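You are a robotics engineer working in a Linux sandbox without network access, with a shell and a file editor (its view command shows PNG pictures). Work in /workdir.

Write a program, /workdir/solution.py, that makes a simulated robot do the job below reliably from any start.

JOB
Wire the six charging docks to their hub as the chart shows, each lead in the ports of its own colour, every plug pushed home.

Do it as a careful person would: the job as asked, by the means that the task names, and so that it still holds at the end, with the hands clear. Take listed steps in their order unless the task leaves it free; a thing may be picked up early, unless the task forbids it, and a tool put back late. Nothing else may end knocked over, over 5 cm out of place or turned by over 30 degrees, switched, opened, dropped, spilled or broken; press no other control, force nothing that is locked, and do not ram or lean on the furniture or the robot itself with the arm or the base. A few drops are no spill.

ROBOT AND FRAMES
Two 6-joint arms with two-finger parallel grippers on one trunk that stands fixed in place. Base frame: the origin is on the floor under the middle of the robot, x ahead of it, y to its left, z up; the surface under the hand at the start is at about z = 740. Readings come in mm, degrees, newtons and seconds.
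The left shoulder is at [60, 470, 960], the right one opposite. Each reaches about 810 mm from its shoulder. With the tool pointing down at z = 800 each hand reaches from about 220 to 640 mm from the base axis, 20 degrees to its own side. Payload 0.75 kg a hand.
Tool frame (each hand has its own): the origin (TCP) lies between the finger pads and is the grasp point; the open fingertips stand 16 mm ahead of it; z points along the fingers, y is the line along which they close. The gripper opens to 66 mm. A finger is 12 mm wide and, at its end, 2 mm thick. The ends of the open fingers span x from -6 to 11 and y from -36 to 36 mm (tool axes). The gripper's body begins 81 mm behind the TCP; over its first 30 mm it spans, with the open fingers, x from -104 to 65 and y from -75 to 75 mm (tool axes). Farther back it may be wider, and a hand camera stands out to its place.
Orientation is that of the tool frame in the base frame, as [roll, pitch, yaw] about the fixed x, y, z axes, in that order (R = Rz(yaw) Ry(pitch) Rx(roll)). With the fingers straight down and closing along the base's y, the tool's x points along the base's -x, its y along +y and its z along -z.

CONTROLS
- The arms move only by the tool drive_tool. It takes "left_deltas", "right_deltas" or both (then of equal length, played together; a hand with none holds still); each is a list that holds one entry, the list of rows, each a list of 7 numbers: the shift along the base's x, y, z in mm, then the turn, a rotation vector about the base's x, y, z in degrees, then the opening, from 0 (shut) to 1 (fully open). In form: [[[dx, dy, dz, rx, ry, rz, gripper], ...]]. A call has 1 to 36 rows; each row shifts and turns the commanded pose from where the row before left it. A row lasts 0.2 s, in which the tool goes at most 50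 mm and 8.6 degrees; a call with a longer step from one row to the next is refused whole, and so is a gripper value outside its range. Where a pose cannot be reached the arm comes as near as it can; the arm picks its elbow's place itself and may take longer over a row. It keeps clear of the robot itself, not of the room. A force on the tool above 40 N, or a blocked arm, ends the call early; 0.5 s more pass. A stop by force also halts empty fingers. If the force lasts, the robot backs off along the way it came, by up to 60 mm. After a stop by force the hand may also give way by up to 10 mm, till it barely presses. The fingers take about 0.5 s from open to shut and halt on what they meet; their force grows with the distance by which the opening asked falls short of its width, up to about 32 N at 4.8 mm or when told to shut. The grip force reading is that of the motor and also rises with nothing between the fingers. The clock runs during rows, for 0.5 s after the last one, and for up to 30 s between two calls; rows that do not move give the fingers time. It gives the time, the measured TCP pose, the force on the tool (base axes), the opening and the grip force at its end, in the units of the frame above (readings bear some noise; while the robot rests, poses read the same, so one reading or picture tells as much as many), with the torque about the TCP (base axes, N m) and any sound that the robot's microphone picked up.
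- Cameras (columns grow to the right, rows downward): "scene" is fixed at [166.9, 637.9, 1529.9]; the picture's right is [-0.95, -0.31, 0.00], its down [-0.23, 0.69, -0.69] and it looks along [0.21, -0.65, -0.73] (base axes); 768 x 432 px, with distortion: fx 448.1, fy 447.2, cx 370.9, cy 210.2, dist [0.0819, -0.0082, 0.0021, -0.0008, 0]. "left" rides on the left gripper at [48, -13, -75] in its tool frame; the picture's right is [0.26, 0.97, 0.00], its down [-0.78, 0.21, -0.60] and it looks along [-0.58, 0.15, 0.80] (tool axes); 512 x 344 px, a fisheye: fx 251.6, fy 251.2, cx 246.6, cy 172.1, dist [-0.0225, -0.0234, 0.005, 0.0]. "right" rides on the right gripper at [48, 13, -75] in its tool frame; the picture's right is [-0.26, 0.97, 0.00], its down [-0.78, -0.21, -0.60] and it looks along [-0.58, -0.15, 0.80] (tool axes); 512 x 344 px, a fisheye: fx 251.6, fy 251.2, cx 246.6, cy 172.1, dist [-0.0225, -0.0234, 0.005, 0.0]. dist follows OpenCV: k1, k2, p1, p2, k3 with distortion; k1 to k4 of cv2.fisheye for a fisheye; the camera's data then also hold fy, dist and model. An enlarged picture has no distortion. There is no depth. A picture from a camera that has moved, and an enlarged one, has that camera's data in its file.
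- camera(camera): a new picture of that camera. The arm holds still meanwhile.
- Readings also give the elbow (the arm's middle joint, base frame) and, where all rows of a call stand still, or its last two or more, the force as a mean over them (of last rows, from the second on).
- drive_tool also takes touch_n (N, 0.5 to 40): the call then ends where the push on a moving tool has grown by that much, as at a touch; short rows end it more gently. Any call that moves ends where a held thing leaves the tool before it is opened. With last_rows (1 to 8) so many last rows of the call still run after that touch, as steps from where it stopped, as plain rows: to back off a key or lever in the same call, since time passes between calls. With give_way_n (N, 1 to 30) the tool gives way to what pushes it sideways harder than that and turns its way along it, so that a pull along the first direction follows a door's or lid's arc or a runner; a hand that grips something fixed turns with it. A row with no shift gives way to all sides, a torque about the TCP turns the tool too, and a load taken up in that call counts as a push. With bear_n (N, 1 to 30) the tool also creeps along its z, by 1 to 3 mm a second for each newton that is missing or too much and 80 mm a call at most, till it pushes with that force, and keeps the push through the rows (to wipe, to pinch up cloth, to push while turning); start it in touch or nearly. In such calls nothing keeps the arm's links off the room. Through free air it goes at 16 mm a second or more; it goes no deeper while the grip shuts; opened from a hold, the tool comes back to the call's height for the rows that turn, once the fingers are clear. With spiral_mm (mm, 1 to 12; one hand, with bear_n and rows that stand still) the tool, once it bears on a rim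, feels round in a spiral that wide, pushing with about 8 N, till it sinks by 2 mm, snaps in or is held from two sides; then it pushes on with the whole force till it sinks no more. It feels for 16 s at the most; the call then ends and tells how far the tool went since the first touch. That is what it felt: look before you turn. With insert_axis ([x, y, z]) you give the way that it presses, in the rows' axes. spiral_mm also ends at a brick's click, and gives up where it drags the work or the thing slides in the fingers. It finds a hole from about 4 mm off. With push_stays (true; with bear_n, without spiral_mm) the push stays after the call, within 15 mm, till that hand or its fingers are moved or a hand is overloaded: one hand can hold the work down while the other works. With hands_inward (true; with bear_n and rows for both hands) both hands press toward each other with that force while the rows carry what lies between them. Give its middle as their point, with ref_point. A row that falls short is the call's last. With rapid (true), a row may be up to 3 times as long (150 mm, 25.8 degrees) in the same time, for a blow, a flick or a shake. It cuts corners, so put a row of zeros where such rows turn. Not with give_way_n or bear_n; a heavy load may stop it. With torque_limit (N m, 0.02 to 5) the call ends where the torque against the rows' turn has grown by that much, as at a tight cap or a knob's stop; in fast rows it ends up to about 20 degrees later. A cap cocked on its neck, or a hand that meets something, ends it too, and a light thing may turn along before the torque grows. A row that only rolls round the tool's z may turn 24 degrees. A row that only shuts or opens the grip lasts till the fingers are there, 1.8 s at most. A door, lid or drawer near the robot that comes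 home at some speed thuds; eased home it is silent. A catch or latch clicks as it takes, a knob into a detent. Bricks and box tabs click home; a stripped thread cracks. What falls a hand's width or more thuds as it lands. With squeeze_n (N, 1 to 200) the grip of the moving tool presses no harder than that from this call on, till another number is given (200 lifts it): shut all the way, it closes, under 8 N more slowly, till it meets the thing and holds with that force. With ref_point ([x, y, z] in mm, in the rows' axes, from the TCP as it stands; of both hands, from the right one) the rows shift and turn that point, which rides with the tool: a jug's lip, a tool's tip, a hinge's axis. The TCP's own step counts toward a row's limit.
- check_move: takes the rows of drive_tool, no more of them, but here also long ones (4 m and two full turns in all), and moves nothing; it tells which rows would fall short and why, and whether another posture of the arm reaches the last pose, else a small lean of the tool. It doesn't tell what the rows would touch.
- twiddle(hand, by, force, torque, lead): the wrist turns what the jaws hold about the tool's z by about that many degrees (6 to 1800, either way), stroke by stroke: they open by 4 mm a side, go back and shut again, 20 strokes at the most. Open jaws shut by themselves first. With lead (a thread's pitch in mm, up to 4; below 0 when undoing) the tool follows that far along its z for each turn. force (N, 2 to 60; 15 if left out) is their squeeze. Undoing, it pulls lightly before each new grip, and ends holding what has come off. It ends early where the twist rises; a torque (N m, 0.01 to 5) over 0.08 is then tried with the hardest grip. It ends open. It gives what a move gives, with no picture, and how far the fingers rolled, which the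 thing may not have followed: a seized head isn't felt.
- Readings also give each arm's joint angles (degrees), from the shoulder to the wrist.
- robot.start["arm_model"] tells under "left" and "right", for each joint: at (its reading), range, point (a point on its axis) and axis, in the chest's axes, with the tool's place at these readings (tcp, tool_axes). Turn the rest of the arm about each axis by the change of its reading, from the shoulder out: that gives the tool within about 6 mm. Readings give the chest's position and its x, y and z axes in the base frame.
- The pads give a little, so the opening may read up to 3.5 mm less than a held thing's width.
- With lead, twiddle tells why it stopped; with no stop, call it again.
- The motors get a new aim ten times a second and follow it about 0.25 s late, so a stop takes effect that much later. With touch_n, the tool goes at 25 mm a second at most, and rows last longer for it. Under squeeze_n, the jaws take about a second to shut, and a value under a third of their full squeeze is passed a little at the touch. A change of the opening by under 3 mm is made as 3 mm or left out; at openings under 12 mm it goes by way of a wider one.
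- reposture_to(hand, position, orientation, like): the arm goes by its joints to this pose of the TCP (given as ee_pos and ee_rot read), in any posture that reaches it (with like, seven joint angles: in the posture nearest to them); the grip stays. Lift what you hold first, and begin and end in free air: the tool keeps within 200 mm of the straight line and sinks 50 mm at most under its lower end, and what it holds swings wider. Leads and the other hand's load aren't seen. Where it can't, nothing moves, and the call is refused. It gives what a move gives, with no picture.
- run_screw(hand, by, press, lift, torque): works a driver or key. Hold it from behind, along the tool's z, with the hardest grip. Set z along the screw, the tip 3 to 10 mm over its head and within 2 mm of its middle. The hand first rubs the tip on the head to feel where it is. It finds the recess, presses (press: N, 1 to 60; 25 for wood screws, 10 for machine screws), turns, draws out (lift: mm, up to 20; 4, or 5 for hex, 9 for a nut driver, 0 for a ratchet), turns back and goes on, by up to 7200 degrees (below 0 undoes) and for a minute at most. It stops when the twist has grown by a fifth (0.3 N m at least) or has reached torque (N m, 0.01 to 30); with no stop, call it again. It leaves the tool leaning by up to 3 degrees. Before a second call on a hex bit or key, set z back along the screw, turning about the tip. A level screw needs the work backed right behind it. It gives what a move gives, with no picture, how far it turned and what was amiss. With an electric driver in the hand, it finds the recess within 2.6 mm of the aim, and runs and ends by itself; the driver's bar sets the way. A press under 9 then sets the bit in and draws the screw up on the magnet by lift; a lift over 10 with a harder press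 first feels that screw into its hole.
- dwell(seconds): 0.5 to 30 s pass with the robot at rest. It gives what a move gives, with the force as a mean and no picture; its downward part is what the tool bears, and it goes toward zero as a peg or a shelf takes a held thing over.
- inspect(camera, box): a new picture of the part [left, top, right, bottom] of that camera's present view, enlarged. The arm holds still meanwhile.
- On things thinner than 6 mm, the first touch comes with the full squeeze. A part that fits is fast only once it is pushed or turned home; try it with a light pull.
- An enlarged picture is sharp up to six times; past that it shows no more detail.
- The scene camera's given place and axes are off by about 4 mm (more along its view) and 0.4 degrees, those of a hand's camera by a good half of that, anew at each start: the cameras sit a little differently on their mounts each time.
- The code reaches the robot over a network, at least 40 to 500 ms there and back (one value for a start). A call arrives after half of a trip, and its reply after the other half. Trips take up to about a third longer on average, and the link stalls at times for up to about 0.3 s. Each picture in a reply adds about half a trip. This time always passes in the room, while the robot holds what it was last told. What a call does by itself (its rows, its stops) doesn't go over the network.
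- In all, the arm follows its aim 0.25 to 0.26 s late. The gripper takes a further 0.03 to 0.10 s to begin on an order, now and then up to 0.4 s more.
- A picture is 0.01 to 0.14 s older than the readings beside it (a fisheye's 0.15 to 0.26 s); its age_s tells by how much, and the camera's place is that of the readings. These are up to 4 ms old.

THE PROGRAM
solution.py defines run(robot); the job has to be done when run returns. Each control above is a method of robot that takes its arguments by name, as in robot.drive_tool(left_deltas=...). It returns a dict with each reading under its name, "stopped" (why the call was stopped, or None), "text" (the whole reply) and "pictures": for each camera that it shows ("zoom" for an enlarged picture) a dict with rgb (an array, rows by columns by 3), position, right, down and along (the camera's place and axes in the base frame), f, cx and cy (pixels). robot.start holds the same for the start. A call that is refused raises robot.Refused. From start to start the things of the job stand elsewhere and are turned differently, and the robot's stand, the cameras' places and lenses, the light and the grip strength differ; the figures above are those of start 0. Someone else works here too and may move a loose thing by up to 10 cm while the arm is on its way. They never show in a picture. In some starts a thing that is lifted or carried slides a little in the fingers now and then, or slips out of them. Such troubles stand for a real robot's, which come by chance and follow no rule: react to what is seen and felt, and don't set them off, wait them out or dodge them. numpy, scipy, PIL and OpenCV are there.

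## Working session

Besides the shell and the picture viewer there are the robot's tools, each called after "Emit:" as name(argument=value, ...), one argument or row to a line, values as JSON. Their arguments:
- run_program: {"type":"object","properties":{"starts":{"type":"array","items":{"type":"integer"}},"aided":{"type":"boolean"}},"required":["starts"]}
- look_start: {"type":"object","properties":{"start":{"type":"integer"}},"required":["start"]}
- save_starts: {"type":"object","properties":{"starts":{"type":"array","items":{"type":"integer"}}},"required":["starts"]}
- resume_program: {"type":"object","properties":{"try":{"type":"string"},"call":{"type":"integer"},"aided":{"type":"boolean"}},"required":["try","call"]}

Start 0 reads:
t: 0.0
left_ee_pos: [280.5, 76.3, 1063.1]
left_ee_rot: [179.3, -0.3, 180.0]
left_ft_force: [0.5, 0.7, -0.3]
left_torque: [-0.03, 0.01, 0.02]
left_grip_width: 66.1
left_grasp_force: 0.1
left_joint angles: [60.8, 19.5, 0.0, 62.8, 0.0, 98.4, 60.7]
left_elbow: [136.0, 332.9, 1222.9]
right_ee_pos: [356.4, -218.9, 1053.6]
right_ee_rot: [-179.5, -0.5, -179.9]
right_ft_force: [-0.2, 0.1, 0.5]
right_torque: [0.02, -0.04, -0.01]
right_grip_width: 66.1
right_grasp_force: 0.1
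right_joint angles: [40.3, 6.0, 0.0, 83.7, 0.0, 90.9, 40.1]
right_elbow: [129.1, -410.7, 1252.0]
chest position: [0.1, -0.2, 960.3]
chest axes: [[1.0, 0.0, 0.0], [0.0, 1.0, 0.0], [0.0, 0.0, 1.0]]
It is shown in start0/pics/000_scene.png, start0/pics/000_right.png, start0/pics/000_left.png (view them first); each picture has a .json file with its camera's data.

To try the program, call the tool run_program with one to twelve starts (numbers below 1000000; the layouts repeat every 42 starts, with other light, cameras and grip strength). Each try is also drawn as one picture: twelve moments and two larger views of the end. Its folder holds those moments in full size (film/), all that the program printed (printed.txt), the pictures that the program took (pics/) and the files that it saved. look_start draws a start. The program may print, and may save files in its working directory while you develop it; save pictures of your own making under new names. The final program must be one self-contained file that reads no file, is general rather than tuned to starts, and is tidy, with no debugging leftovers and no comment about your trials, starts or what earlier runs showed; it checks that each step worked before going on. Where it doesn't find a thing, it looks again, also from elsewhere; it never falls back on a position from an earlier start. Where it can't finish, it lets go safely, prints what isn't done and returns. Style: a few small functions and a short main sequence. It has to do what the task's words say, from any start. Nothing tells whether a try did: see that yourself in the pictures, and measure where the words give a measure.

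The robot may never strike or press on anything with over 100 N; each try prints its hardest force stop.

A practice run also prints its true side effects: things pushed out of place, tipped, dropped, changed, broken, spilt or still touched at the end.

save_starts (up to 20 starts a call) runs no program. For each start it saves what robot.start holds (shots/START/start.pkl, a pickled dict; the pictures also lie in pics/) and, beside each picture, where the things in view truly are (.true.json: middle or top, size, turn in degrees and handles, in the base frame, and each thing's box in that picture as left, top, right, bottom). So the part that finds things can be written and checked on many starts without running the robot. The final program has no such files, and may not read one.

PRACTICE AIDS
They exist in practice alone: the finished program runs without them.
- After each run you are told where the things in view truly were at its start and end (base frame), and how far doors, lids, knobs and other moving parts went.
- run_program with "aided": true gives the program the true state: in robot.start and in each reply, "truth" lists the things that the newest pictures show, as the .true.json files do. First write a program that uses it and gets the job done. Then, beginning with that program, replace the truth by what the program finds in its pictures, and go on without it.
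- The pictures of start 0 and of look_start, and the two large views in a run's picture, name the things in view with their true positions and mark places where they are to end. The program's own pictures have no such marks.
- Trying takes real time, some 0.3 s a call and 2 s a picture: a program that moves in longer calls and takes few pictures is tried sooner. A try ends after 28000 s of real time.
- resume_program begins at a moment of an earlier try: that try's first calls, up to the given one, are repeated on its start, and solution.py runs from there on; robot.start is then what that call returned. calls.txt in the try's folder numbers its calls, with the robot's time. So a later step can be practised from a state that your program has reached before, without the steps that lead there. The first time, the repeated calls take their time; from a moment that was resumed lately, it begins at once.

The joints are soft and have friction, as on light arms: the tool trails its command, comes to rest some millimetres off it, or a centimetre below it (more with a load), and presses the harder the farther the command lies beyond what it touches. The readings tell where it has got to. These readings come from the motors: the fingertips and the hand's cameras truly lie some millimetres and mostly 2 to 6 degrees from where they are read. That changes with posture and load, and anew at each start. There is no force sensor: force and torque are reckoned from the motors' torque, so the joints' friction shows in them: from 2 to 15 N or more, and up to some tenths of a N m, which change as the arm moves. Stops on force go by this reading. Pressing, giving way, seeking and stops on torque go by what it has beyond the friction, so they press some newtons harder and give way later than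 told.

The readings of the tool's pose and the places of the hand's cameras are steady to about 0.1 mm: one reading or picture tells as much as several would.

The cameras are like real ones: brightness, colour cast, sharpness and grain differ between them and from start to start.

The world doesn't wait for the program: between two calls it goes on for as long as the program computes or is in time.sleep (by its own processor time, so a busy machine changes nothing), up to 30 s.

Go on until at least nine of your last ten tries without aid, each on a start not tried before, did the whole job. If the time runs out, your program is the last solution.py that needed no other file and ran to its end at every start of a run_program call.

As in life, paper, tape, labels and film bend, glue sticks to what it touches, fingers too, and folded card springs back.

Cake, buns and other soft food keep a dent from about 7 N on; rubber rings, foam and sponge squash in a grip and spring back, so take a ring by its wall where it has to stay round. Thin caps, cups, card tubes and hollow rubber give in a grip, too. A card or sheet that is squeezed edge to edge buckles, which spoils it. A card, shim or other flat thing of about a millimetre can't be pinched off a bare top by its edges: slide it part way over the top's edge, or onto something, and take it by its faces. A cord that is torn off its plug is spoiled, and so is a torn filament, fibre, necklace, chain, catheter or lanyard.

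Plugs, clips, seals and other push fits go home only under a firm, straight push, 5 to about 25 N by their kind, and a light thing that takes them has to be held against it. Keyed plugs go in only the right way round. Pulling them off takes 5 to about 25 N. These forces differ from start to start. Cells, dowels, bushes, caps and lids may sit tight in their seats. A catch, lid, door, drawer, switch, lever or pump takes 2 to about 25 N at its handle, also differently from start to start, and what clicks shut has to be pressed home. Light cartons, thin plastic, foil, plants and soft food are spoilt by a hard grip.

```bash
cd /workdir; ls -laR . | head -50; cat start0/pics/*.json; nproc; free -g; python3 -c "import cv2, numpy, scipy; print(cv2.__version__, numpy.__version__, scipy.__version__)"
```

```text
.:
total 16
drwxr-xr-x  4 agent agent 4096 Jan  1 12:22 .
drwxr-xr-x 22 root  root  4096 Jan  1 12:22 ..
drwxr-xr-x  2 agent agent 4096 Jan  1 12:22 pics
drwxr-xr-x  3 agent agent 4096 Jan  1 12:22 start0

./pics:
total 8
drwxr-xr-x 2 agent agent 4096 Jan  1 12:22 .
drwxr-xr-x 4 agent agent 4096 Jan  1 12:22 ..

./start0:
total 12
drwxr-xr-x 3 agent agent 4096 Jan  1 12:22 .
drwxr-xr-x 4 agent agent 4096 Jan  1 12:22 ..
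drwxr-xr-x 2 agent agent 4096 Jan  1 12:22 pics

./start0/pics:
total 1084
drwxr-xr-x 2 agent agent   4096 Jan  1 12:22 .
drwxr-xr-x 3 agent agent   4096 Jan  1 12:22 ..
-rw-r--r-- 1 agent agent    268 Jan  1  1970 000_left.json
-rw-r--r-- 1 agent agent 242962 Jan  1  1970 000_left.png
-rw-r--r-- 1 agent agent    272 Jan  1  1970 000_right.json
-rw-r--r-- 1 agent agent 284284 Jan  1  1970 000_right.png
-rw-r--r-- 1 agent agent    272 Jan  1  1970 000_scene.json
-rw-r--r-- 1 agent agent 556337 Jan  1  1970 000_scene.png
{"position": [232.5, 61.8, 1138.5], "right": [-0.2559, 0.9666, 0.0113], "down": [0.7785, 0.1991, 0.5953], "along": [0.5731, 0.1612, -0.8034], "f": 251.6, "cx": 246.6, "cy": 172.1, "fy": 251.2, "dist": [-0.0225, -0.0234, 0.005, 0.0], "model": "fisheye", "age_s": 0.248}{"position": [309.1, -205.4, 1128.5], "right": [0.2531, 0.9673, -0.0114], "down": [0.7809, -0.1974, 0.5927], "along": [0.5711, -0.1589, -0.8054], "f": 251.6, "cx": 246.6, "cy": 172.1, "fy": 251.2, "dist": [-0.0225, -0.0234, 0.005, 0.0], "model": "fisheye", "age_s": 0.238}{"position": [166.9, 637.9, 1529.9], "right": [-0.951, -0.3093, 0.0], "down": [-0.2252, 0.6923, -0.6856], "along": [0.212, -0.652, -0.728], "f": 448.1, "cx": 370.9, "cy": 210.2, "fy": 447.2, "dist": [0.0819, -0.0082, 0.0021, -0.0008, 0], "model": "radial", "age_s": 0.115}2
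               total        used        free      shared  buff/cache   available
Mem:               3           0           3           0           0           3
Swap:              0           0           0
4.12.0 2.3.5 1.16.1
```

View /workdir/start0/pics/000_scene.png

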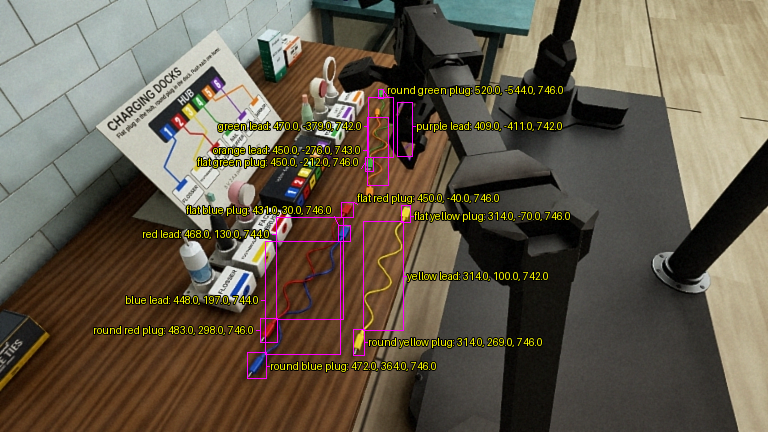

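View /workdir/start0/pics/000_right.png

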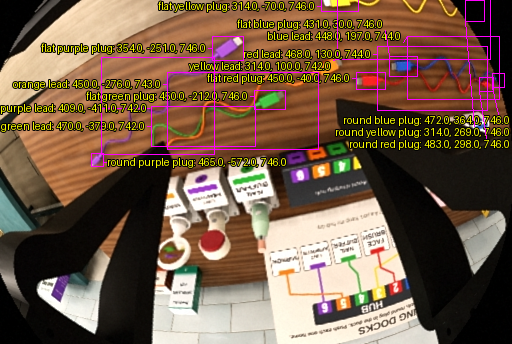

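View /workdir/start0/pics/000_left.png

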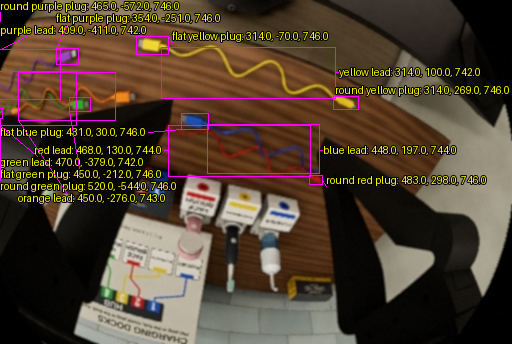

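Emit:
save_starts(
  starts=[0,1,2,3,4,5,6,7,8,9,10,11,12,13,14,15,16,17,18,19],
)

```text
shots/0: start.pkl, pics/000_scene.true.json, pics/000_right.true.json, pics/000_left.true.json
shots/1: start.pkl, pics/000_scene.true.json, pics/000_right.true.json, pics/000_left.true.json
shots/2: start.pkl, pics/000_scene.true.json, pics/000_right.true.json, pics/000_left.true.json
shots/3: start.pkl, pics/000_scene.true.json, pics/000_right.true.json, pics/000_left.true.json
shots/4: start.pkl, pics/000_scene.true.json, pics/000_right.true.json, pics/000_left.true.json
shots/5: start.pkl, pics/000_scene.true.json, pics/000_right.true.json, pics/000_left.true.json
shots/6: start.pkl, pics/000_scene.true.json, pics/000_right.true.json, pics/000_left.true.json
shots/7: start.pkl, pics/000_scene.true.json, pics/000_right.true.json, pics/000_left.true.json
shots/8: start.pkl, pics/000_scene.true.json, pics/000_right.true.json, pics/000_left.true.json
shots/9: start.pkl, pics/000_scene.true.json, pics/000_right.true.json, pics/000_left.true.json
shots/10: start.pkl, pics/000_scene.true.json, pics/000_right.true.json, pics/000_left.true.json
shots/11: start.pkl, pics/000_scene.true.json, pics/000_right.true.json, pics/000_left.true.json
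shots/12: start.pkl, pics/000_scene.true.json, pics/000_right.true.json, pics/000_left.true.json
shots/13: start.pkl, pics/000_scene.true.json, pics/000_right.true.json, pics/000_left.true.json
shots/14: start.pkl, pics/000_scene.true.json, pics/000_right.true.json, pics/000_left.true.json
shots/15: start.pkl, pics/000_scene.true.json, pics/000_right.true.json, pics/000_left.true.json
shots/16: start.pkl, pics/000_scene.true.json, pics/000_right.true.json, pics/000_left.true.json
shots/17: start.pkl, pics/000_scene.true.json, pics/000_right.true.json, pics/000_left.true.json
shots/18: start.pkl, pics/000_scene.true.json, pics/000_right.true.json, pics/000_left.true.json
shots/19: start.pkl, pics/000_scene.true.json, pics/000_right.true.json, pics/000_left.true.json
```

Emit:
look_start(
  start=1,
)

```text
t: 0.0
left_ee_pos: [331.2, 124.9, 996.4]
left_ee_rot: [179.5, -0.5, 180.0]
left_ft_force: [-0.3, 0.4, 0.2]
left_torque: [-0.01, -0.01, 0.02]
left_grip_width: 65.9
left_grasp_force: 0.0
left_joint angles: [51.8, 16.8, 0.0, 79.7, 0.1, 84.2, 51.7]
left_elbow: [148.9, 357.1, 1229.8]
right_ee_pos: [304.9, -180.2, 1085.6]
right_ee_rot: [-179.5, -0.3, -179.9]
right_ft_force: [0.0, -0.9, 0.3]
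right_torque: [-0.04, 0.01, 0.0]
right_grip_width: 65.9
right_grasp_force: 0.0
right_joint angles: [49.9, 4.5, 0.0, 79.6, 0.0, 96.5, 49.7]
right_elbow: [114.0, -406.9, 1254.0]
chest position: [-0.0, -0.1, 960.0]
chest axes: [[1.0, 0.0004, 0.0], [-0.0004, 1.0, 0.0], [0.0, 0.0, 1.0]]
pictures: runs/002_start1/pics/000_scene.png, runs/002_start1/pics/000_right.png, runs/002_start1/pics/000_left.png
```

```bash
cd /workdir; ls -la shots/0 shots/0/pics; cat shots/0/pics/000_scene.true.json; echo; python3 -c "
import pickle
d=pickle.load(open('shots/0/start.pkl','rb'))
for k,v in d.items():
    if k=='pictures':
        for c,p in v.items(): print(c,{a:(b.shape if hasattr(b,'shape') and a=='rgb' else b) for a,b in p.items()})
    else: print(k, repr(v))
"
```

```text
shots/0:
total 2024
drwxr-xr-x  3 agent agent    4096 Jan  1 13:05 .
drwxr-xr-x 22 agent agent    4096 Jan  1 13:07 ..
drwxr-xr-x  2 agent agent    4096 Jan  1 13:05 pics
-rw-r--r--  1 agent agent 2057000 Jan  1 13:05 start.pkl

shots/0/pics:
total 1088
drwxr-xr-x 2 agent agent   4096 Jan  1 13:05 .
drwxr-xr-x 3 agent agent   4096 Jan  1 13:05 ..
-rw-r--r-- 1 agent agent    268 Jan  1  1970 000_left.json
-rw-r--r-- 1 agent agent 235635 Jan  1  1970 000_left.png
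-rw-r--r-- 1 agent agent   2950 Jan  1  1970 000_left.true.json
-rw-r--r-- 1 agent agent    272 Jan  1  1970 000_right.json
-rw-r--r-- 1 agent agent 276328 Jan  1  1970 000_right.png
-rw-r--r-- 1 agent agent   2984 Jan  1  1970 000_right.true.json
-rw-r--r-- 1 agent agent    272 Jan  1  1970 000_scene.json
-rw-r--r-- 1 agent agent 563182 Jan  1  1970 000_scene.png
-rw-r--r-- 1 agent agent   2974 Jan  1  1970 000_scene.true.json
{"time_s": 0.0, "things": [{"name": "blue lead", "centre": [448.0, 197.0, 744.0], "corners": [[431.0, 52.0, 746.0], [431.0, 52.0, 746.0], [468.0, 341.0, 746.0], [468.0, 341.0, 746.0]], "top_z": 748.0, "box": [265, 241, 340, 354]}, {"name": "flat blue plug", "centre": [431.0, 30.0, 746.0], "size": [17.0, 12.0, 49.0], "yaw": 179.0, "tilt": 90, "foot_top_z": [740.0, 752.0], "box": [338, 225, 350, 241]}, {"name": "round blue plug", "centre": [472.0, 364.0, 746.0], "size": [13.0, 12.0, 50.0], "yaw": -9.0, "tilt": 90, "foot_top_z": [740.0, 752.0], "box": [247, 352, 266, 378]}, {"name": "yellow lead", "centre": [314.0, 100.0, 742.0], "corners": [[314.0, 246.0, 746.0], [314.0, -48.0, 746.0], [314.0, -48.0, 746.0], [314.0, 246.0, 746.0]], "top_z": 746.0, "box": [363, 221, 403, 330]}, {"name": "flat yellow plug", "centre": [314.0, -70.0, 746.0], "size": [17.0, 12.0, 49.0], "yaw": -180.0, "tilt": 90, "foot_top_z": [740.0, 752.0], "box": [401, 205, 410, 222]}, {"name": "round yellow plug", "centre": [314.0, 269.0, 746.0], "size": [13.0, 12.0, 50.0], "yaw": 0.0, "tilt": 90, "foot_top_z": [740.0, 752.0], "box": [353, 329, 364, 355]}, {"name": "red lead", "centre": [468.0, 130.0, 744.0], "corners": [[452.0, -17.0, 746.0], [452.0, -17.0, 746.0], [480.0, 275.0, 747.0], [480.0, 275.0, 747.0]], "top_z": 749.0, "box": [276, 217, 343, 319]}, {"name": "flat red plug",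 "centre": [450.0, -40.0, 746.0], "size": [17.0, 12.0, 49.0], "yaw": 175.0, "tilt": 90, "foot_top_z": [740.0, 752.0], "box": [341, 202, 353, 217]}, {"name": "round red plug", "centre": [483.0, 298.0, 746.0], "size": [13.0, 12.0, 50.0], "yaw": -6.0, "tilt": 88, "foot_top_z": [740.0, 753.0], "box": [260, 318, 277, 342]}, {"name": "green lead", "centre": [470.0, -379.0, 742.0], "corners": [[455.0, -234.0, 746.0], [515.0, -521.0, 746.0], [515.0, -521.0, 746.0], [455.0, -234.0, 746.0]], "top_z": 746.0, "box": [368, 97, 393, 157]}, {"name": "flat green plug", "centre": [450.0, -212.0, 746.0], "size": [17.0, 12.0, 49.0], "yaw": 12.0, "tilt": 90, "foot_top_z": [740.0, 752.0], "box": [365, 157, 373, 171]}, {"name": "round green plug", "centre": [520.0, -544.0, 746.0], "size": [13.0, 12.0, 50.0], "yaw": -168.0, "tilt": 90, "foot_top_z": [740.0, 752.0], "box": [378, 89, 383, 98]}, {"name": "purple lead", "centre": [409.0, -411.0, 742.0], "corners": [[361.0, -273.0, 746.0], [458.0, -550.0, 746.0], [458.0, -550.0, 746.0], [361.0, -273.0, 746.0]], "top_z": 746.0, "box": [397, 102, 412, 156]}, {"name": "flat purple plug", "centre": [354.0, -251.0, 746.0], "size": [17.0, 12.0, 49.0], "yaw": 19.0, "tilt": 90, "foot_top_z": [740.0, 752.0]}, {"name": "round purple plug", "centre": [465.0, -572.0, 746.0], "size": [13.0, 12.0, 50.0], "yaw": -161.0, "tilt": 90, "foot_top_z": [740.0, 752.0]}, {"name": "orange lead", "centre": [450.0, -276.0, 743.0], "corners": [[422.0, -132.0, 746.0], [493.0, -418.0, 746.0], [493.0, -418.0, 746.0], [422.0, -132.0, 746.0]], "top_z": 746.0, "box": [367, 117, 388, 185]}]}
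stopped None
text 't: 0.0\nleft_ee_pos: [280.5, 76.3, 1063.1]\nleft_ee_rot: [179.3, -0.3, 180.0]\nleft_ft_force: [0.5, 0.7, -0.3]\nleft_torque: [-0.03, 0.01, 0.02]\nleft_grip_width: 66.1\nleft_grasp_force: 0.1\nleft_joint angles: [60.8, 19.5, 0.0, 62.8, 0.0, 98.4, 60.7]\nleft_elbow: [136.0, 332.9, 1222.9]\nright_ee_pos: [356.4, -218.9, 1053.6]\nright_ee_rot: [-179.5, -0.5, -179.9]\nright_ft_force: [-0.2, 0.1, 0.5]\nright_torque: [0.02, -0.04, -0.01]\nright_grip_width: 66.1\nright_grasp_force: 0.1\nright_joint angles: [40.3, 6.0, 0.0, 83.7, 0.0, 90.9, 40.1]\nright_elbow: [129.1, -410.7, 1252.0]\nchest position: [0.1, -0.2, 960.3]\nchest axes: [[1.0, 0.0, 0.0], [0.0, 1.0, 0.0], [0.0, 0.0, 1.0]]'
t 0.0
left_ee_pos [280.5, 76.3, 1063.1]
left_ee_rot [179.3, -0.3, 180.0]
left_ft_force [0.5, 0.7, -0.3]
left_torque [-0.03, 0.01, 0.02]
left_grip_width 66.1
left_grasp_force 0.1
left_joint angles [60.8, 19.5, 0.0, 62.8, 0.0, 98.4, 60.7]
left_elbow [136.0, 332.9, 1222.9]
right_ee_pos [356.4, -218.9, 1053.6]
right_ee_rot [-179.5, -0.5, -179.9]
right_ft_force [-0.2, 0.1, 0.5]
right_torque [0.02, -0.04, -0.01]
right_grip_width 66.1
right_grasp_force 0.1
right_joint angles [40.3, 6.0, 0.0, 83.7, 0.0, 90.9, 40.1]
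right_elbow [129.1, -410.7, 1252.0]
chest position [0.1, -0.2, 960.3]
chest axes [[1.0, 0.0, 0.0], [0.0, 1.0, 0.0], [0.0, 0.0, 1.0]]
scene {'position': array([ 166.9,  637.9, 1529.9]), 'right': array([-0.951 , -0.3093,  0.    ]), 'down': array([-0.2252,  0.6923, -0.6856]), 'along': array([ 0.212, -0.652, -0.728]), 'f': 448.1, 'cx': 370.9, 'cy': 210.2, 'fy': 447.2, 'dist': array([ 0.0819, -0.0082,  0.0021, -0.0008,  0.    ]), 'model': 'radial', 'age_s': 0.115, 'rgb': (432, 768, 3)}
right {'position': array([ 309.1, -205.4, 1128.5]), 'right': array([ 0.2531,  0.9673, -0.0114]), 'down': array([ 0.7809, -0.1974,  0.5927]), 'along': array([ 0.5711, -0.1589, -0.8054]), 'f': 251.6, 'cx': 246.6, 'cy': 172.1, 'fy': 251.2, 'dist': array([-0.0225, -0.0234,  0.005 ,  0.    ]), 'model': 'fisheye', 'age_s': 0.238, 'rgb': (344, 512, 3)}
left {'position': array([ 232.5,   61.8, 1138.5]), 'right': array([-0.2559,  0.9666,  0.0113]), 'down': array([0.7785, 0.1991, 0.5953]), 'along': array([ 0.5731,  0.1612, -0.8034]), 'f': 251.6, 'cx': 246.6, 'cy': 172.1, 'fy': 251.2, 'dist': array([-0.0225, -0.0234,  0.005 ,  0.    ]), 'model': 'fisheye', 'age_s': 0.248, 'rgb': (344, 512, 3)}
arm_model {'left': {'at': [60.78, 19.54, 0.01, 62.79, -0.04, 98.41, 60.71], 'range': [[-175.0, 175.0], [-104.0, 70.0], [0.0, 0.0], [2.0, 178.0], [-175.0, 175.0], [-105.0, 126.0], [-175.0, 175.0]], 'point': [[60.0, 470.0, -48.0], [60.0, 470.0, 0.0], [60.0, 470.0, 0.0], [136.4, 333.4, 262.8], [233.1, 160.5, 289.5], [281.5, 74.0, 302.8], [280.9, 75.2, 198.1]], 'axis': [[0.0, 0.0, -1.0], [0.8728, 0.4881, 0.0], [0.0, 0.0, 0.0], [0.8728, 0.4881, 0.0], [-0.4838, 0.865, -0.1335], [0.8727, 0.4882, 0.0008], [0.0057, -0.0117, 0.9999]], 'slides': [False, False, False, False, False, False, False], 'tcp': [280.4, 76.3, 103.1], 'tool_axes':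 [[-1.0, 0.0004, 0.0049], [0.0005, 0.9999, 0.0117], [-0.0049, 0.0117, -0.9999]]}, 'right': {'at': [40.28, 6.04, 0.0, 83.74, -0.03, 90.92, 40.1], 'range': [[-175.0, 175.0], [-104.0, 70.0], [0.0, 0.0], [2.0, 178.0], [-175.0, 175.0], [-105.0, 126.0], [-175.0, 175.0]], 'point': [[60.0, -470.0, -48.1], [60.0, -470.0, 0.0], [60.0, -470.0, 0.0], [129.3, -411.3, 292.1], [281.8, -282.0, 292.8], [358.1, -217.3, 293.2], [357.2, -218.2, 188.5]], 'axis': [[0.0, 0.0, 1.0], [-0.6465, 0.7629, 0.0], [0.0, 0.0, 0.0], [-0.6465, 0.7629, 0.0], [0.7629, 0.6465, 0.0039], [-0.6465, 0.7629, -0.0006], [-0.0089, -0.0083, -0.9999]], 'slides': [False, False, False, False, False, False, False], 'tcp': [356.4, -219.0, 93.5], 'tool_axes': [[-1.0, -0.0023, 0.0081], [-0.0023, 1.0, -0.0083], [-0.0081, -0.0083, -0.9999]]}}
```

View /workdir/runs/002_start1/pics/000_scene.png

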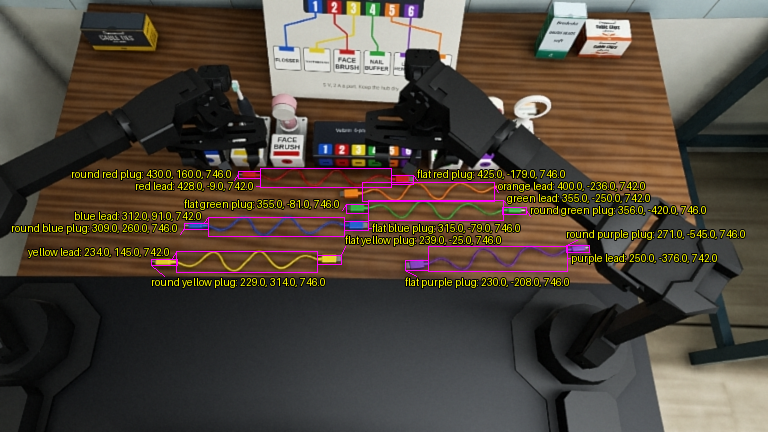

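```bash
cd /workdir; mkdir -p v; cat > mont.py <<'E'
import cv2, numpy as np, sys
def mont(ims, cols, out=None, scale=1.0):
    h=max(i.shape[0] for i in ims); w=max(i.shape[1] for i in ims)
    rows=(len(ims)+cols-1)//cols
    M=np.zeros((rows*h,cols*w,3),np.uint8)
    for k,i in enumerate(ims):
        M[(k//cols)*h:(k//cols)*h+i.shape[0],(k%cols)*w:(k%cols)*w+i.shape[1]]=i
    if scale!=1: M=cv2.resize(M,None,fx=scale,fy=scale,interpolation=cv2.INTER_AREA if scale<1 else cv2.INTER_CUBIC)
    if out: cv2.imwrite(out,M)
    return M
E
python3 -c "
from mont import *
mont([cv2.imread(f'shots/{i}/pics/000_scene.png') for i in range(0,6)],2,'v/a.png')
mont([cv2.imread(f'shots/{i}/pics/000_scene.png') for i in range(6,18)],3,'v/b.png',0.8)
import pickle
for i in range(20):
    d=pickle.load(open(f'shots/{i}/start.pkl','rb'))
    s=d['scene']; print(i,s['position'],s['along'],s['f'],d['left_ee_pos'],d['right_ee_pos'],d['left']['f'],d['left']['model'],d['left']['rgb'].shape, d['chest position'])
"
```

```text
Traceback (most recent call last):
  File "<string>", line 8, in <module>
    s=d['scene']; print(i,s['position'],s['along'],s['f'],d['left_ee_pos'],d['right_ee_pos'],d['left']['f'],d['left']['model'],d['left']['rgb'].shape, d['chest position'])
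      ~^^^^^^^^^
KeyError: 'scene'
```

View /workdir/v/a.png

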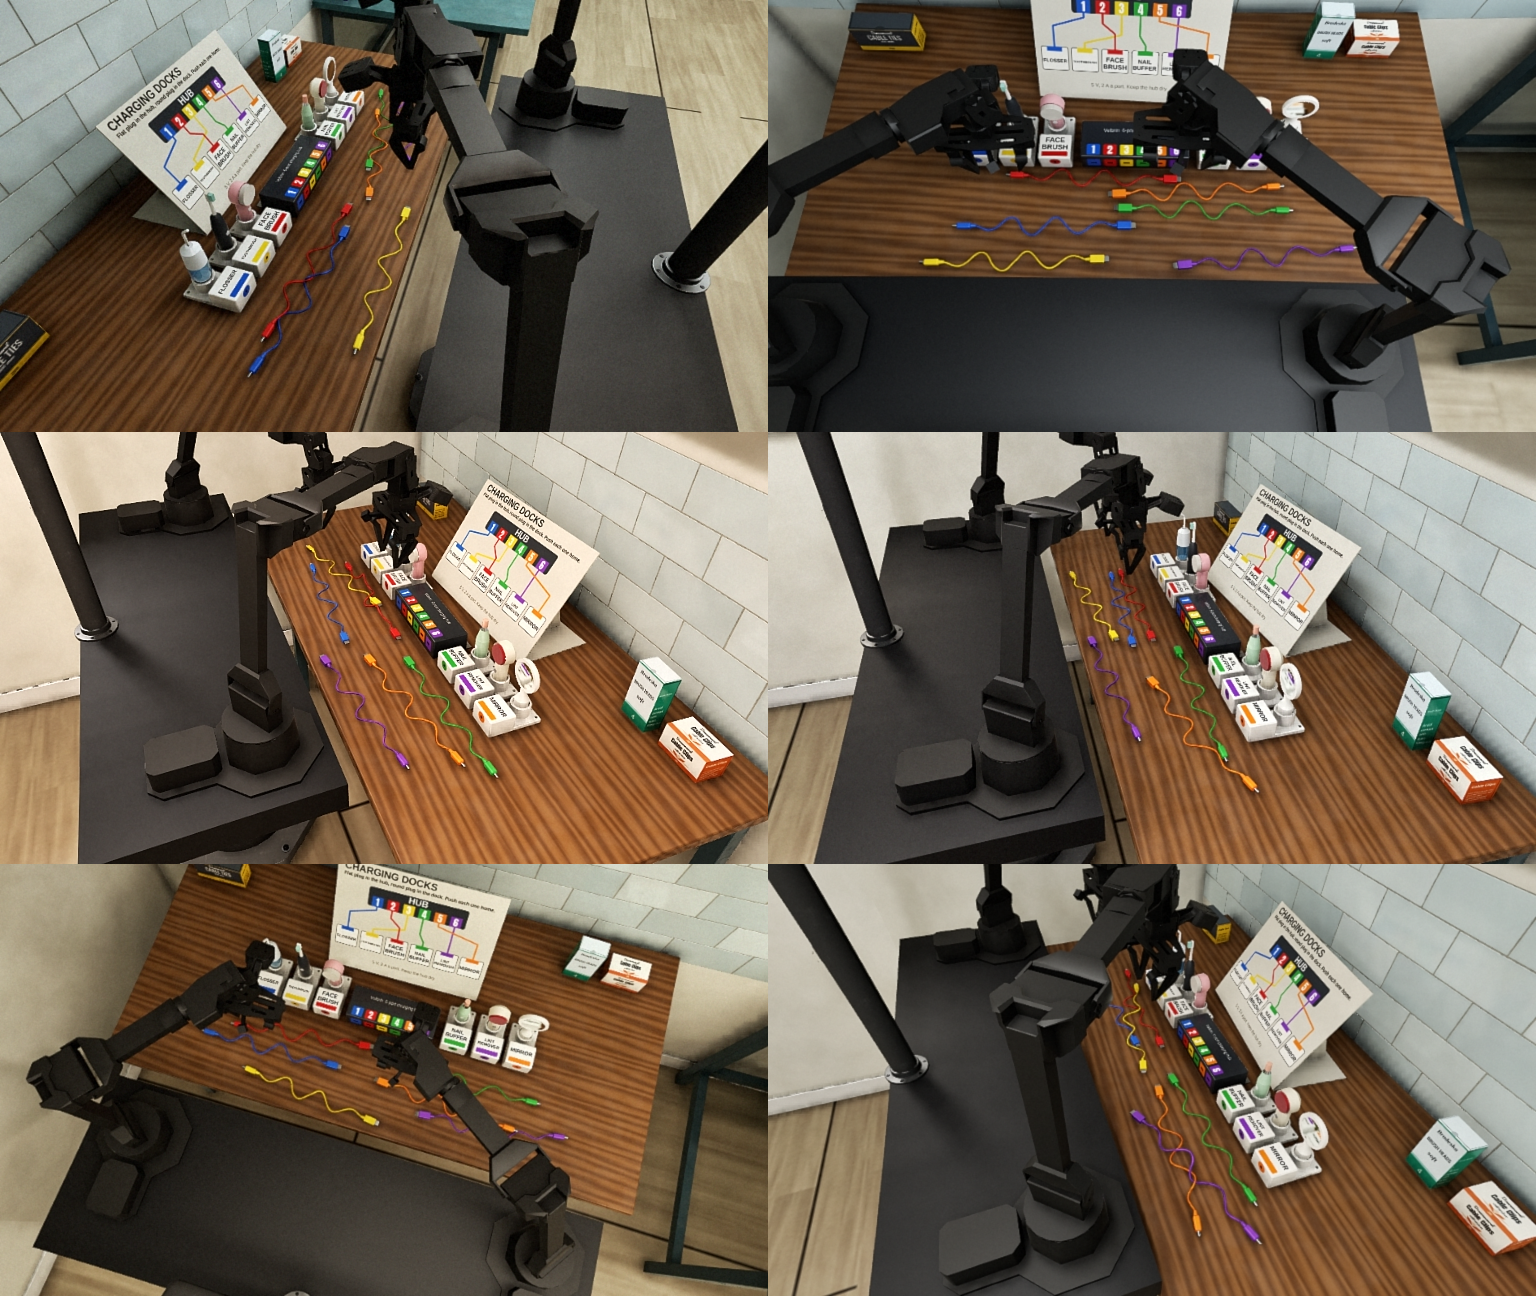

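```bash
cd /workdir; python3 -c "
import pickle
for i in range(20):
    d=pickle.load(open(f'shots/{i}/start.pkl','rb'))
    P=d['pictures']; s=P['scene']; print(i,s['position'],s['along'],s['f'],d['left_ee_pos'],d['right_ee_pos'],P['left']['f'],P['left']['model'],P['left']['rgb'].shape, d['chest position'], d['arm_model']['left']['point'][1])
"
```

```text
0 [ 166.9  637.9 1529.9] [ 0.212 -0.652 -0.728] 448.1 [280.5, 76.3, 1063.1] [356.4, -218.9, 1053.6] 251.6 fisheye (344, 512, 3) [0.1, -0.2, 960.3] [60.0, 470.0, 0.0]
1 [ -56.5 -105.7 1801.1] [ 0.3659  0.0058 -0.9306] 518.2 [331.2, 124.9, 996.4] [304.9, -180.2, 1085.6] 251.6 fisheye (344, 512, 3) [-0.0, -0.1, 960.0] [60.0, 470.0, 0.0]
2 [   -9.3 -1192.3  1650.5] [ 0.2775  0.7204 -0.6356] 581.5 [343.1, 88.3, 972.1] [396.8, -250.9, 1047.2] 251.6 fisheye (344, 512, 3) [0.1, -0.1, 960.0] [60.0, 470.0, 0.0]
3 [   92.8 -1186.1  1592.4] [ 0.1954  0.7882 -0.5835] 581.5 [334.3, 116.5, 994.9] [331.3, -125.9, 1022.1] 251.6 fisheye (344, 512, 3) [-0.2, -0.0, 960.0] [60.0, 470.0, 0.0]
4 [  -9.5 -112.3 2209.6] [ 0.2538  0.0803 -0.9639] 581.5 [335.7, 250.5, 1087.6] [341.7, -92.7, 1022.3] 251.6 fisheye (344, 512, 3) [0.1, -0.0, 960.0] [60.0, 470.0, 0.0]
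5 [  74.9 -803.4 1543.5] [ 0.2161  0.6468 -0.7314] 430.3 [281.6, 68.8, 1065.0] [305.1, -180.3, 1076.2] 251.6 fisheye (344, 512, 3) [-0.0, 0.1, 959.8] [60.0, 470.0, 0.0]
6 [  -23.9 -1430.4  1931.9] [ 0.2239  0.742  -0.6319] 581.5 [314.0, 164.9, 1075.7] [264.1, -118.6, 1085.2] 251.6 fisheye (344, 512, 3) [0.1, 0.2, 960.0] [60.0, 470.0, 0.0]
7 [ 149.5  705.4 1518.4] [ 0.1952 -0.6687 -0.7174] 457.5 [269.3, 108.0, 1064.0] [339.3, -100.6, 993.1] 251.6 fisheye (344, 512, 3) [0.1, 0.1, 959.9] [60.0, 470.0, 0.0]
8 [   73.3 -1061.8  1392.5] [ 0.3031  0.7626 -0.5714] 475.0 [353.4, 16.0, 1004.0] [377.9, -359.1, 1009.5] 251.6 fisheye (344, 512, 3) [0.2, -0.1, 959.8] [60.0, 470.0, 0.0]
9 [ 360.  -870.3 1552.3] [ 0.0242  0.6719 -0.7402] 368.5 [346.2, 70.8, 971.9] [339.4, -245.1, 1081.1] 251.6 fisheye (344, 512, 3) [-0.1, 0.1, 959.9] [60.0, 470.0, 0.0]
10 [   6.2 -616.7 1703.6] [ 0.2374  0.4597 -0.8557] 428.3 [287.5, 43.0, 1061.4] [424.1, -421.7, 1043.0] 251.6 fisheye (344, 512, 3) [0.0, 0.0, 960.1] [60.0, 470.0, 0.0]
11 [ -48.9   50.3 1836.8] [ 0.3781  0.0283 -0.9253] 534.3 [358.9, 288.6, 1028.9] [288.6, -28.0, 1040.2] 251.6 fisheye (344, 512, 3) [0.1, 0.0, 959.9] [60.0, 470.0, 0.0]
12 [ 124.6 -871.8 1400.8] [ 0.1605  0.7722 -0.6147] 461.8 [349.1, 230.9, 1068.7] [343.3, -83.9, 971.8] 251.6 fisheye (344, 512, 3) [-0.0, 0.0, 960.0] [60.0, 470.0, 0.0]
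13 [ 199.9  718.3 1411.5] [ 0.1714 -0.7439 -0.6459] 421.0 [340.9, 94.5, 972.0] [382.4, -167.8, 973.0] 251.6 fisheye (344, 512, 3) [0.0, 0.0, 960.1] [60.0, 470.0, 0.0]
14 [ 225.8 -868.  1450.9] [ 0.2367  0.6875 -0.6865] 424.3 [389.0, 153.5, 972.1] [320.2, -150.9, 1034.6] 251.6 fisheye (344, 512, 3) [-0.0, -0.2, 960.0] [60.0, 470.0, 0.0]
15 [ -11.2  -95.4 1825.5] [ 0.2931  0.099  -0.951 ] 432.2 [338.6, 103.5, 1002.1] [372.6, -190.0, 1013.0] 251.6 fisheye (344, 512, 3) [0.1, -0.1, 960.0] [60.0, 470.0, 0.0]
16 [-149.1 -599.5 1968.1] [ 0.3713  0.3827 -0.846 ] 581.5 [344.5, 81.2, 972.1] [414.1, -254.6, 1021.8] 251.6 fisheye (344, 512, 3) [-0.0, 0.1, 960.0] [60.0, 470.0, 0.0]
17 [  -29.1 -1266.3  2119.3] [ 0.2545  0.6708 -0.6966] 581.5 [360.1, 213.8, 1037.2] [318.9, -154.3, 1022.7] 251.6 fisheye (344, 512, 3) [-0.3, -0.2, 959.9] [60.0, 470.0, 0.0]
18 [-240.5  441.8 1962.2] [ 0.4053 -0.3855 -0.8289] 581.5 [351.7, 42.8, 991.5] [432.8, -348.3, 1003.9] 251.6 fisheye (344, 512, 3) [-0.0, 0.0, 959.9] [60.0, 470.0, 0.0]
19 [ -204.2 -1081.9  1655.4] [ 0.4723  0.6678 -0.5753] 581.5 [344.2, 82.6, 972.2] [352.6, -225.6, 1044.6] 251.6 fisheye (344, 512, 3) [0.1, -0.1, 960.1] [60.0, 470.0, 0.0]
```

View /workdir/v/b.png

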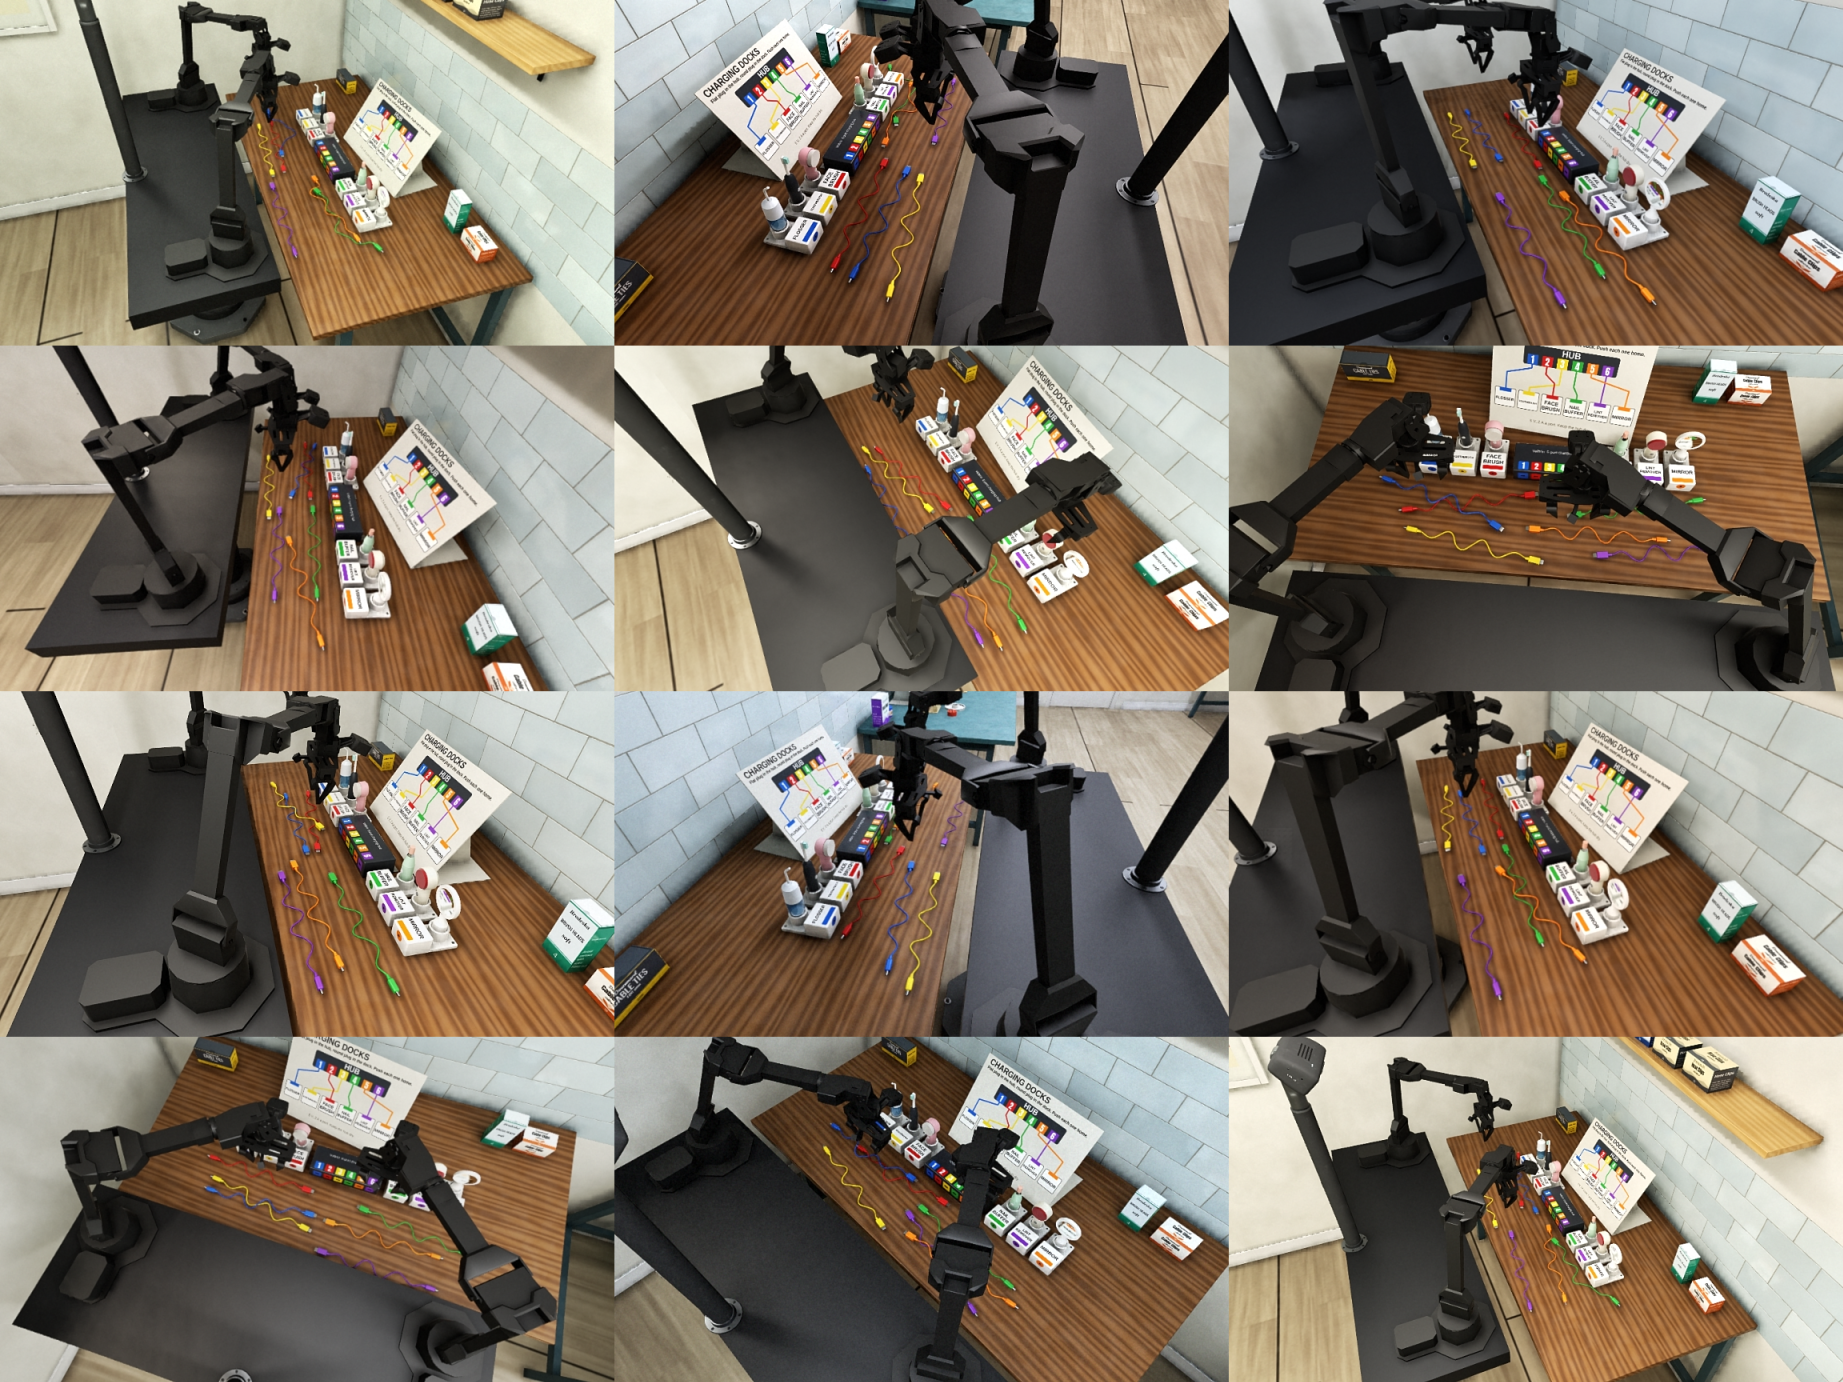

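Emit:
save_starts(
  starts=[20,21,22,23,24,25,26,27,28,29,30,31,32,33,34,35,36,37,38,39],
)

```text
shots/20: start.pkl, pics/000_scene.true.json, pics/000_right.true.json, pics/000_left.true.json
shots/21: start.pkl, pics/000_scene.true.json, pics/000_right.true.json, pics/000_left.true.json
shots/22: start.pkl, pics/000_scene.true.json, pics/000_right.true.json, pics/000_left.true.json
shots/23: start.pkl, pics/000_scene.true.json, pics/000_right.true.json, pics/000_left.true.json
shots/24: start.pkl, pics/000_scene.true.json, pics/000_right.true.json, pics/000_left.true.json
shots/25: start.pkl, pics/000_scene.true.json, pics/000_right.true.json, pics/000_left.true.json
shots/26: start.pkl, pics/000_scene.true.json, pics/000_right.true.json, pics/000_left.true.json
shots/27: start.pkl, pics/000_scene.true.json, pics/000_right.true.json, pics/000_left.true.json
shots/28: start.pkl, pics/000_scene.true.json, pics/000_right.true.json, pics/000_left.true.json
shots/29: start.pkl, pics/000_scene.true.json, pics/000_right.true.json, pics/000_left.true.json
shots/30: start.pkl, pics/000_scene.true.json, pics/000_right.true.json, pics/000_left.true.json
shots/31: start.pkl, pics/000_scene.true.json, pics/000_right.true.json, pics/000_left.true.json
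shots/32: start.pkl, pics/000_scene.true.json, pics/000_right.true.json, pics/000_left.true.json
shots/33: start.pkl, pics/000_scene.true.json, pics/000_right.true.json, pics/000_left.true.json
shots/34: start.pkl, pics/000_scene.true.json, pics/000_right.true.json, pics/000_left.true.json
shots/35: start.pkl, pics/000_scene.true.json, pics/000_right.true.json, pics/000_left.true.json
shots/36: start.pkl, pics/000_scene.true.json, pics/000_right.true.json, pics/000_left.true.json
shots/37: start.pkl, pics/000_scene.true.json, pics/000_right.true.json, pics/000_left.true.json
shots/38: start.pkl, pics/000_scene.true.json, pics/000_right.true.json, pics/000_left.true.json
shots/39: start.pkl, pics/000_scene.true.json, pics/000_right.true.json, pics/000_left.true.json
```

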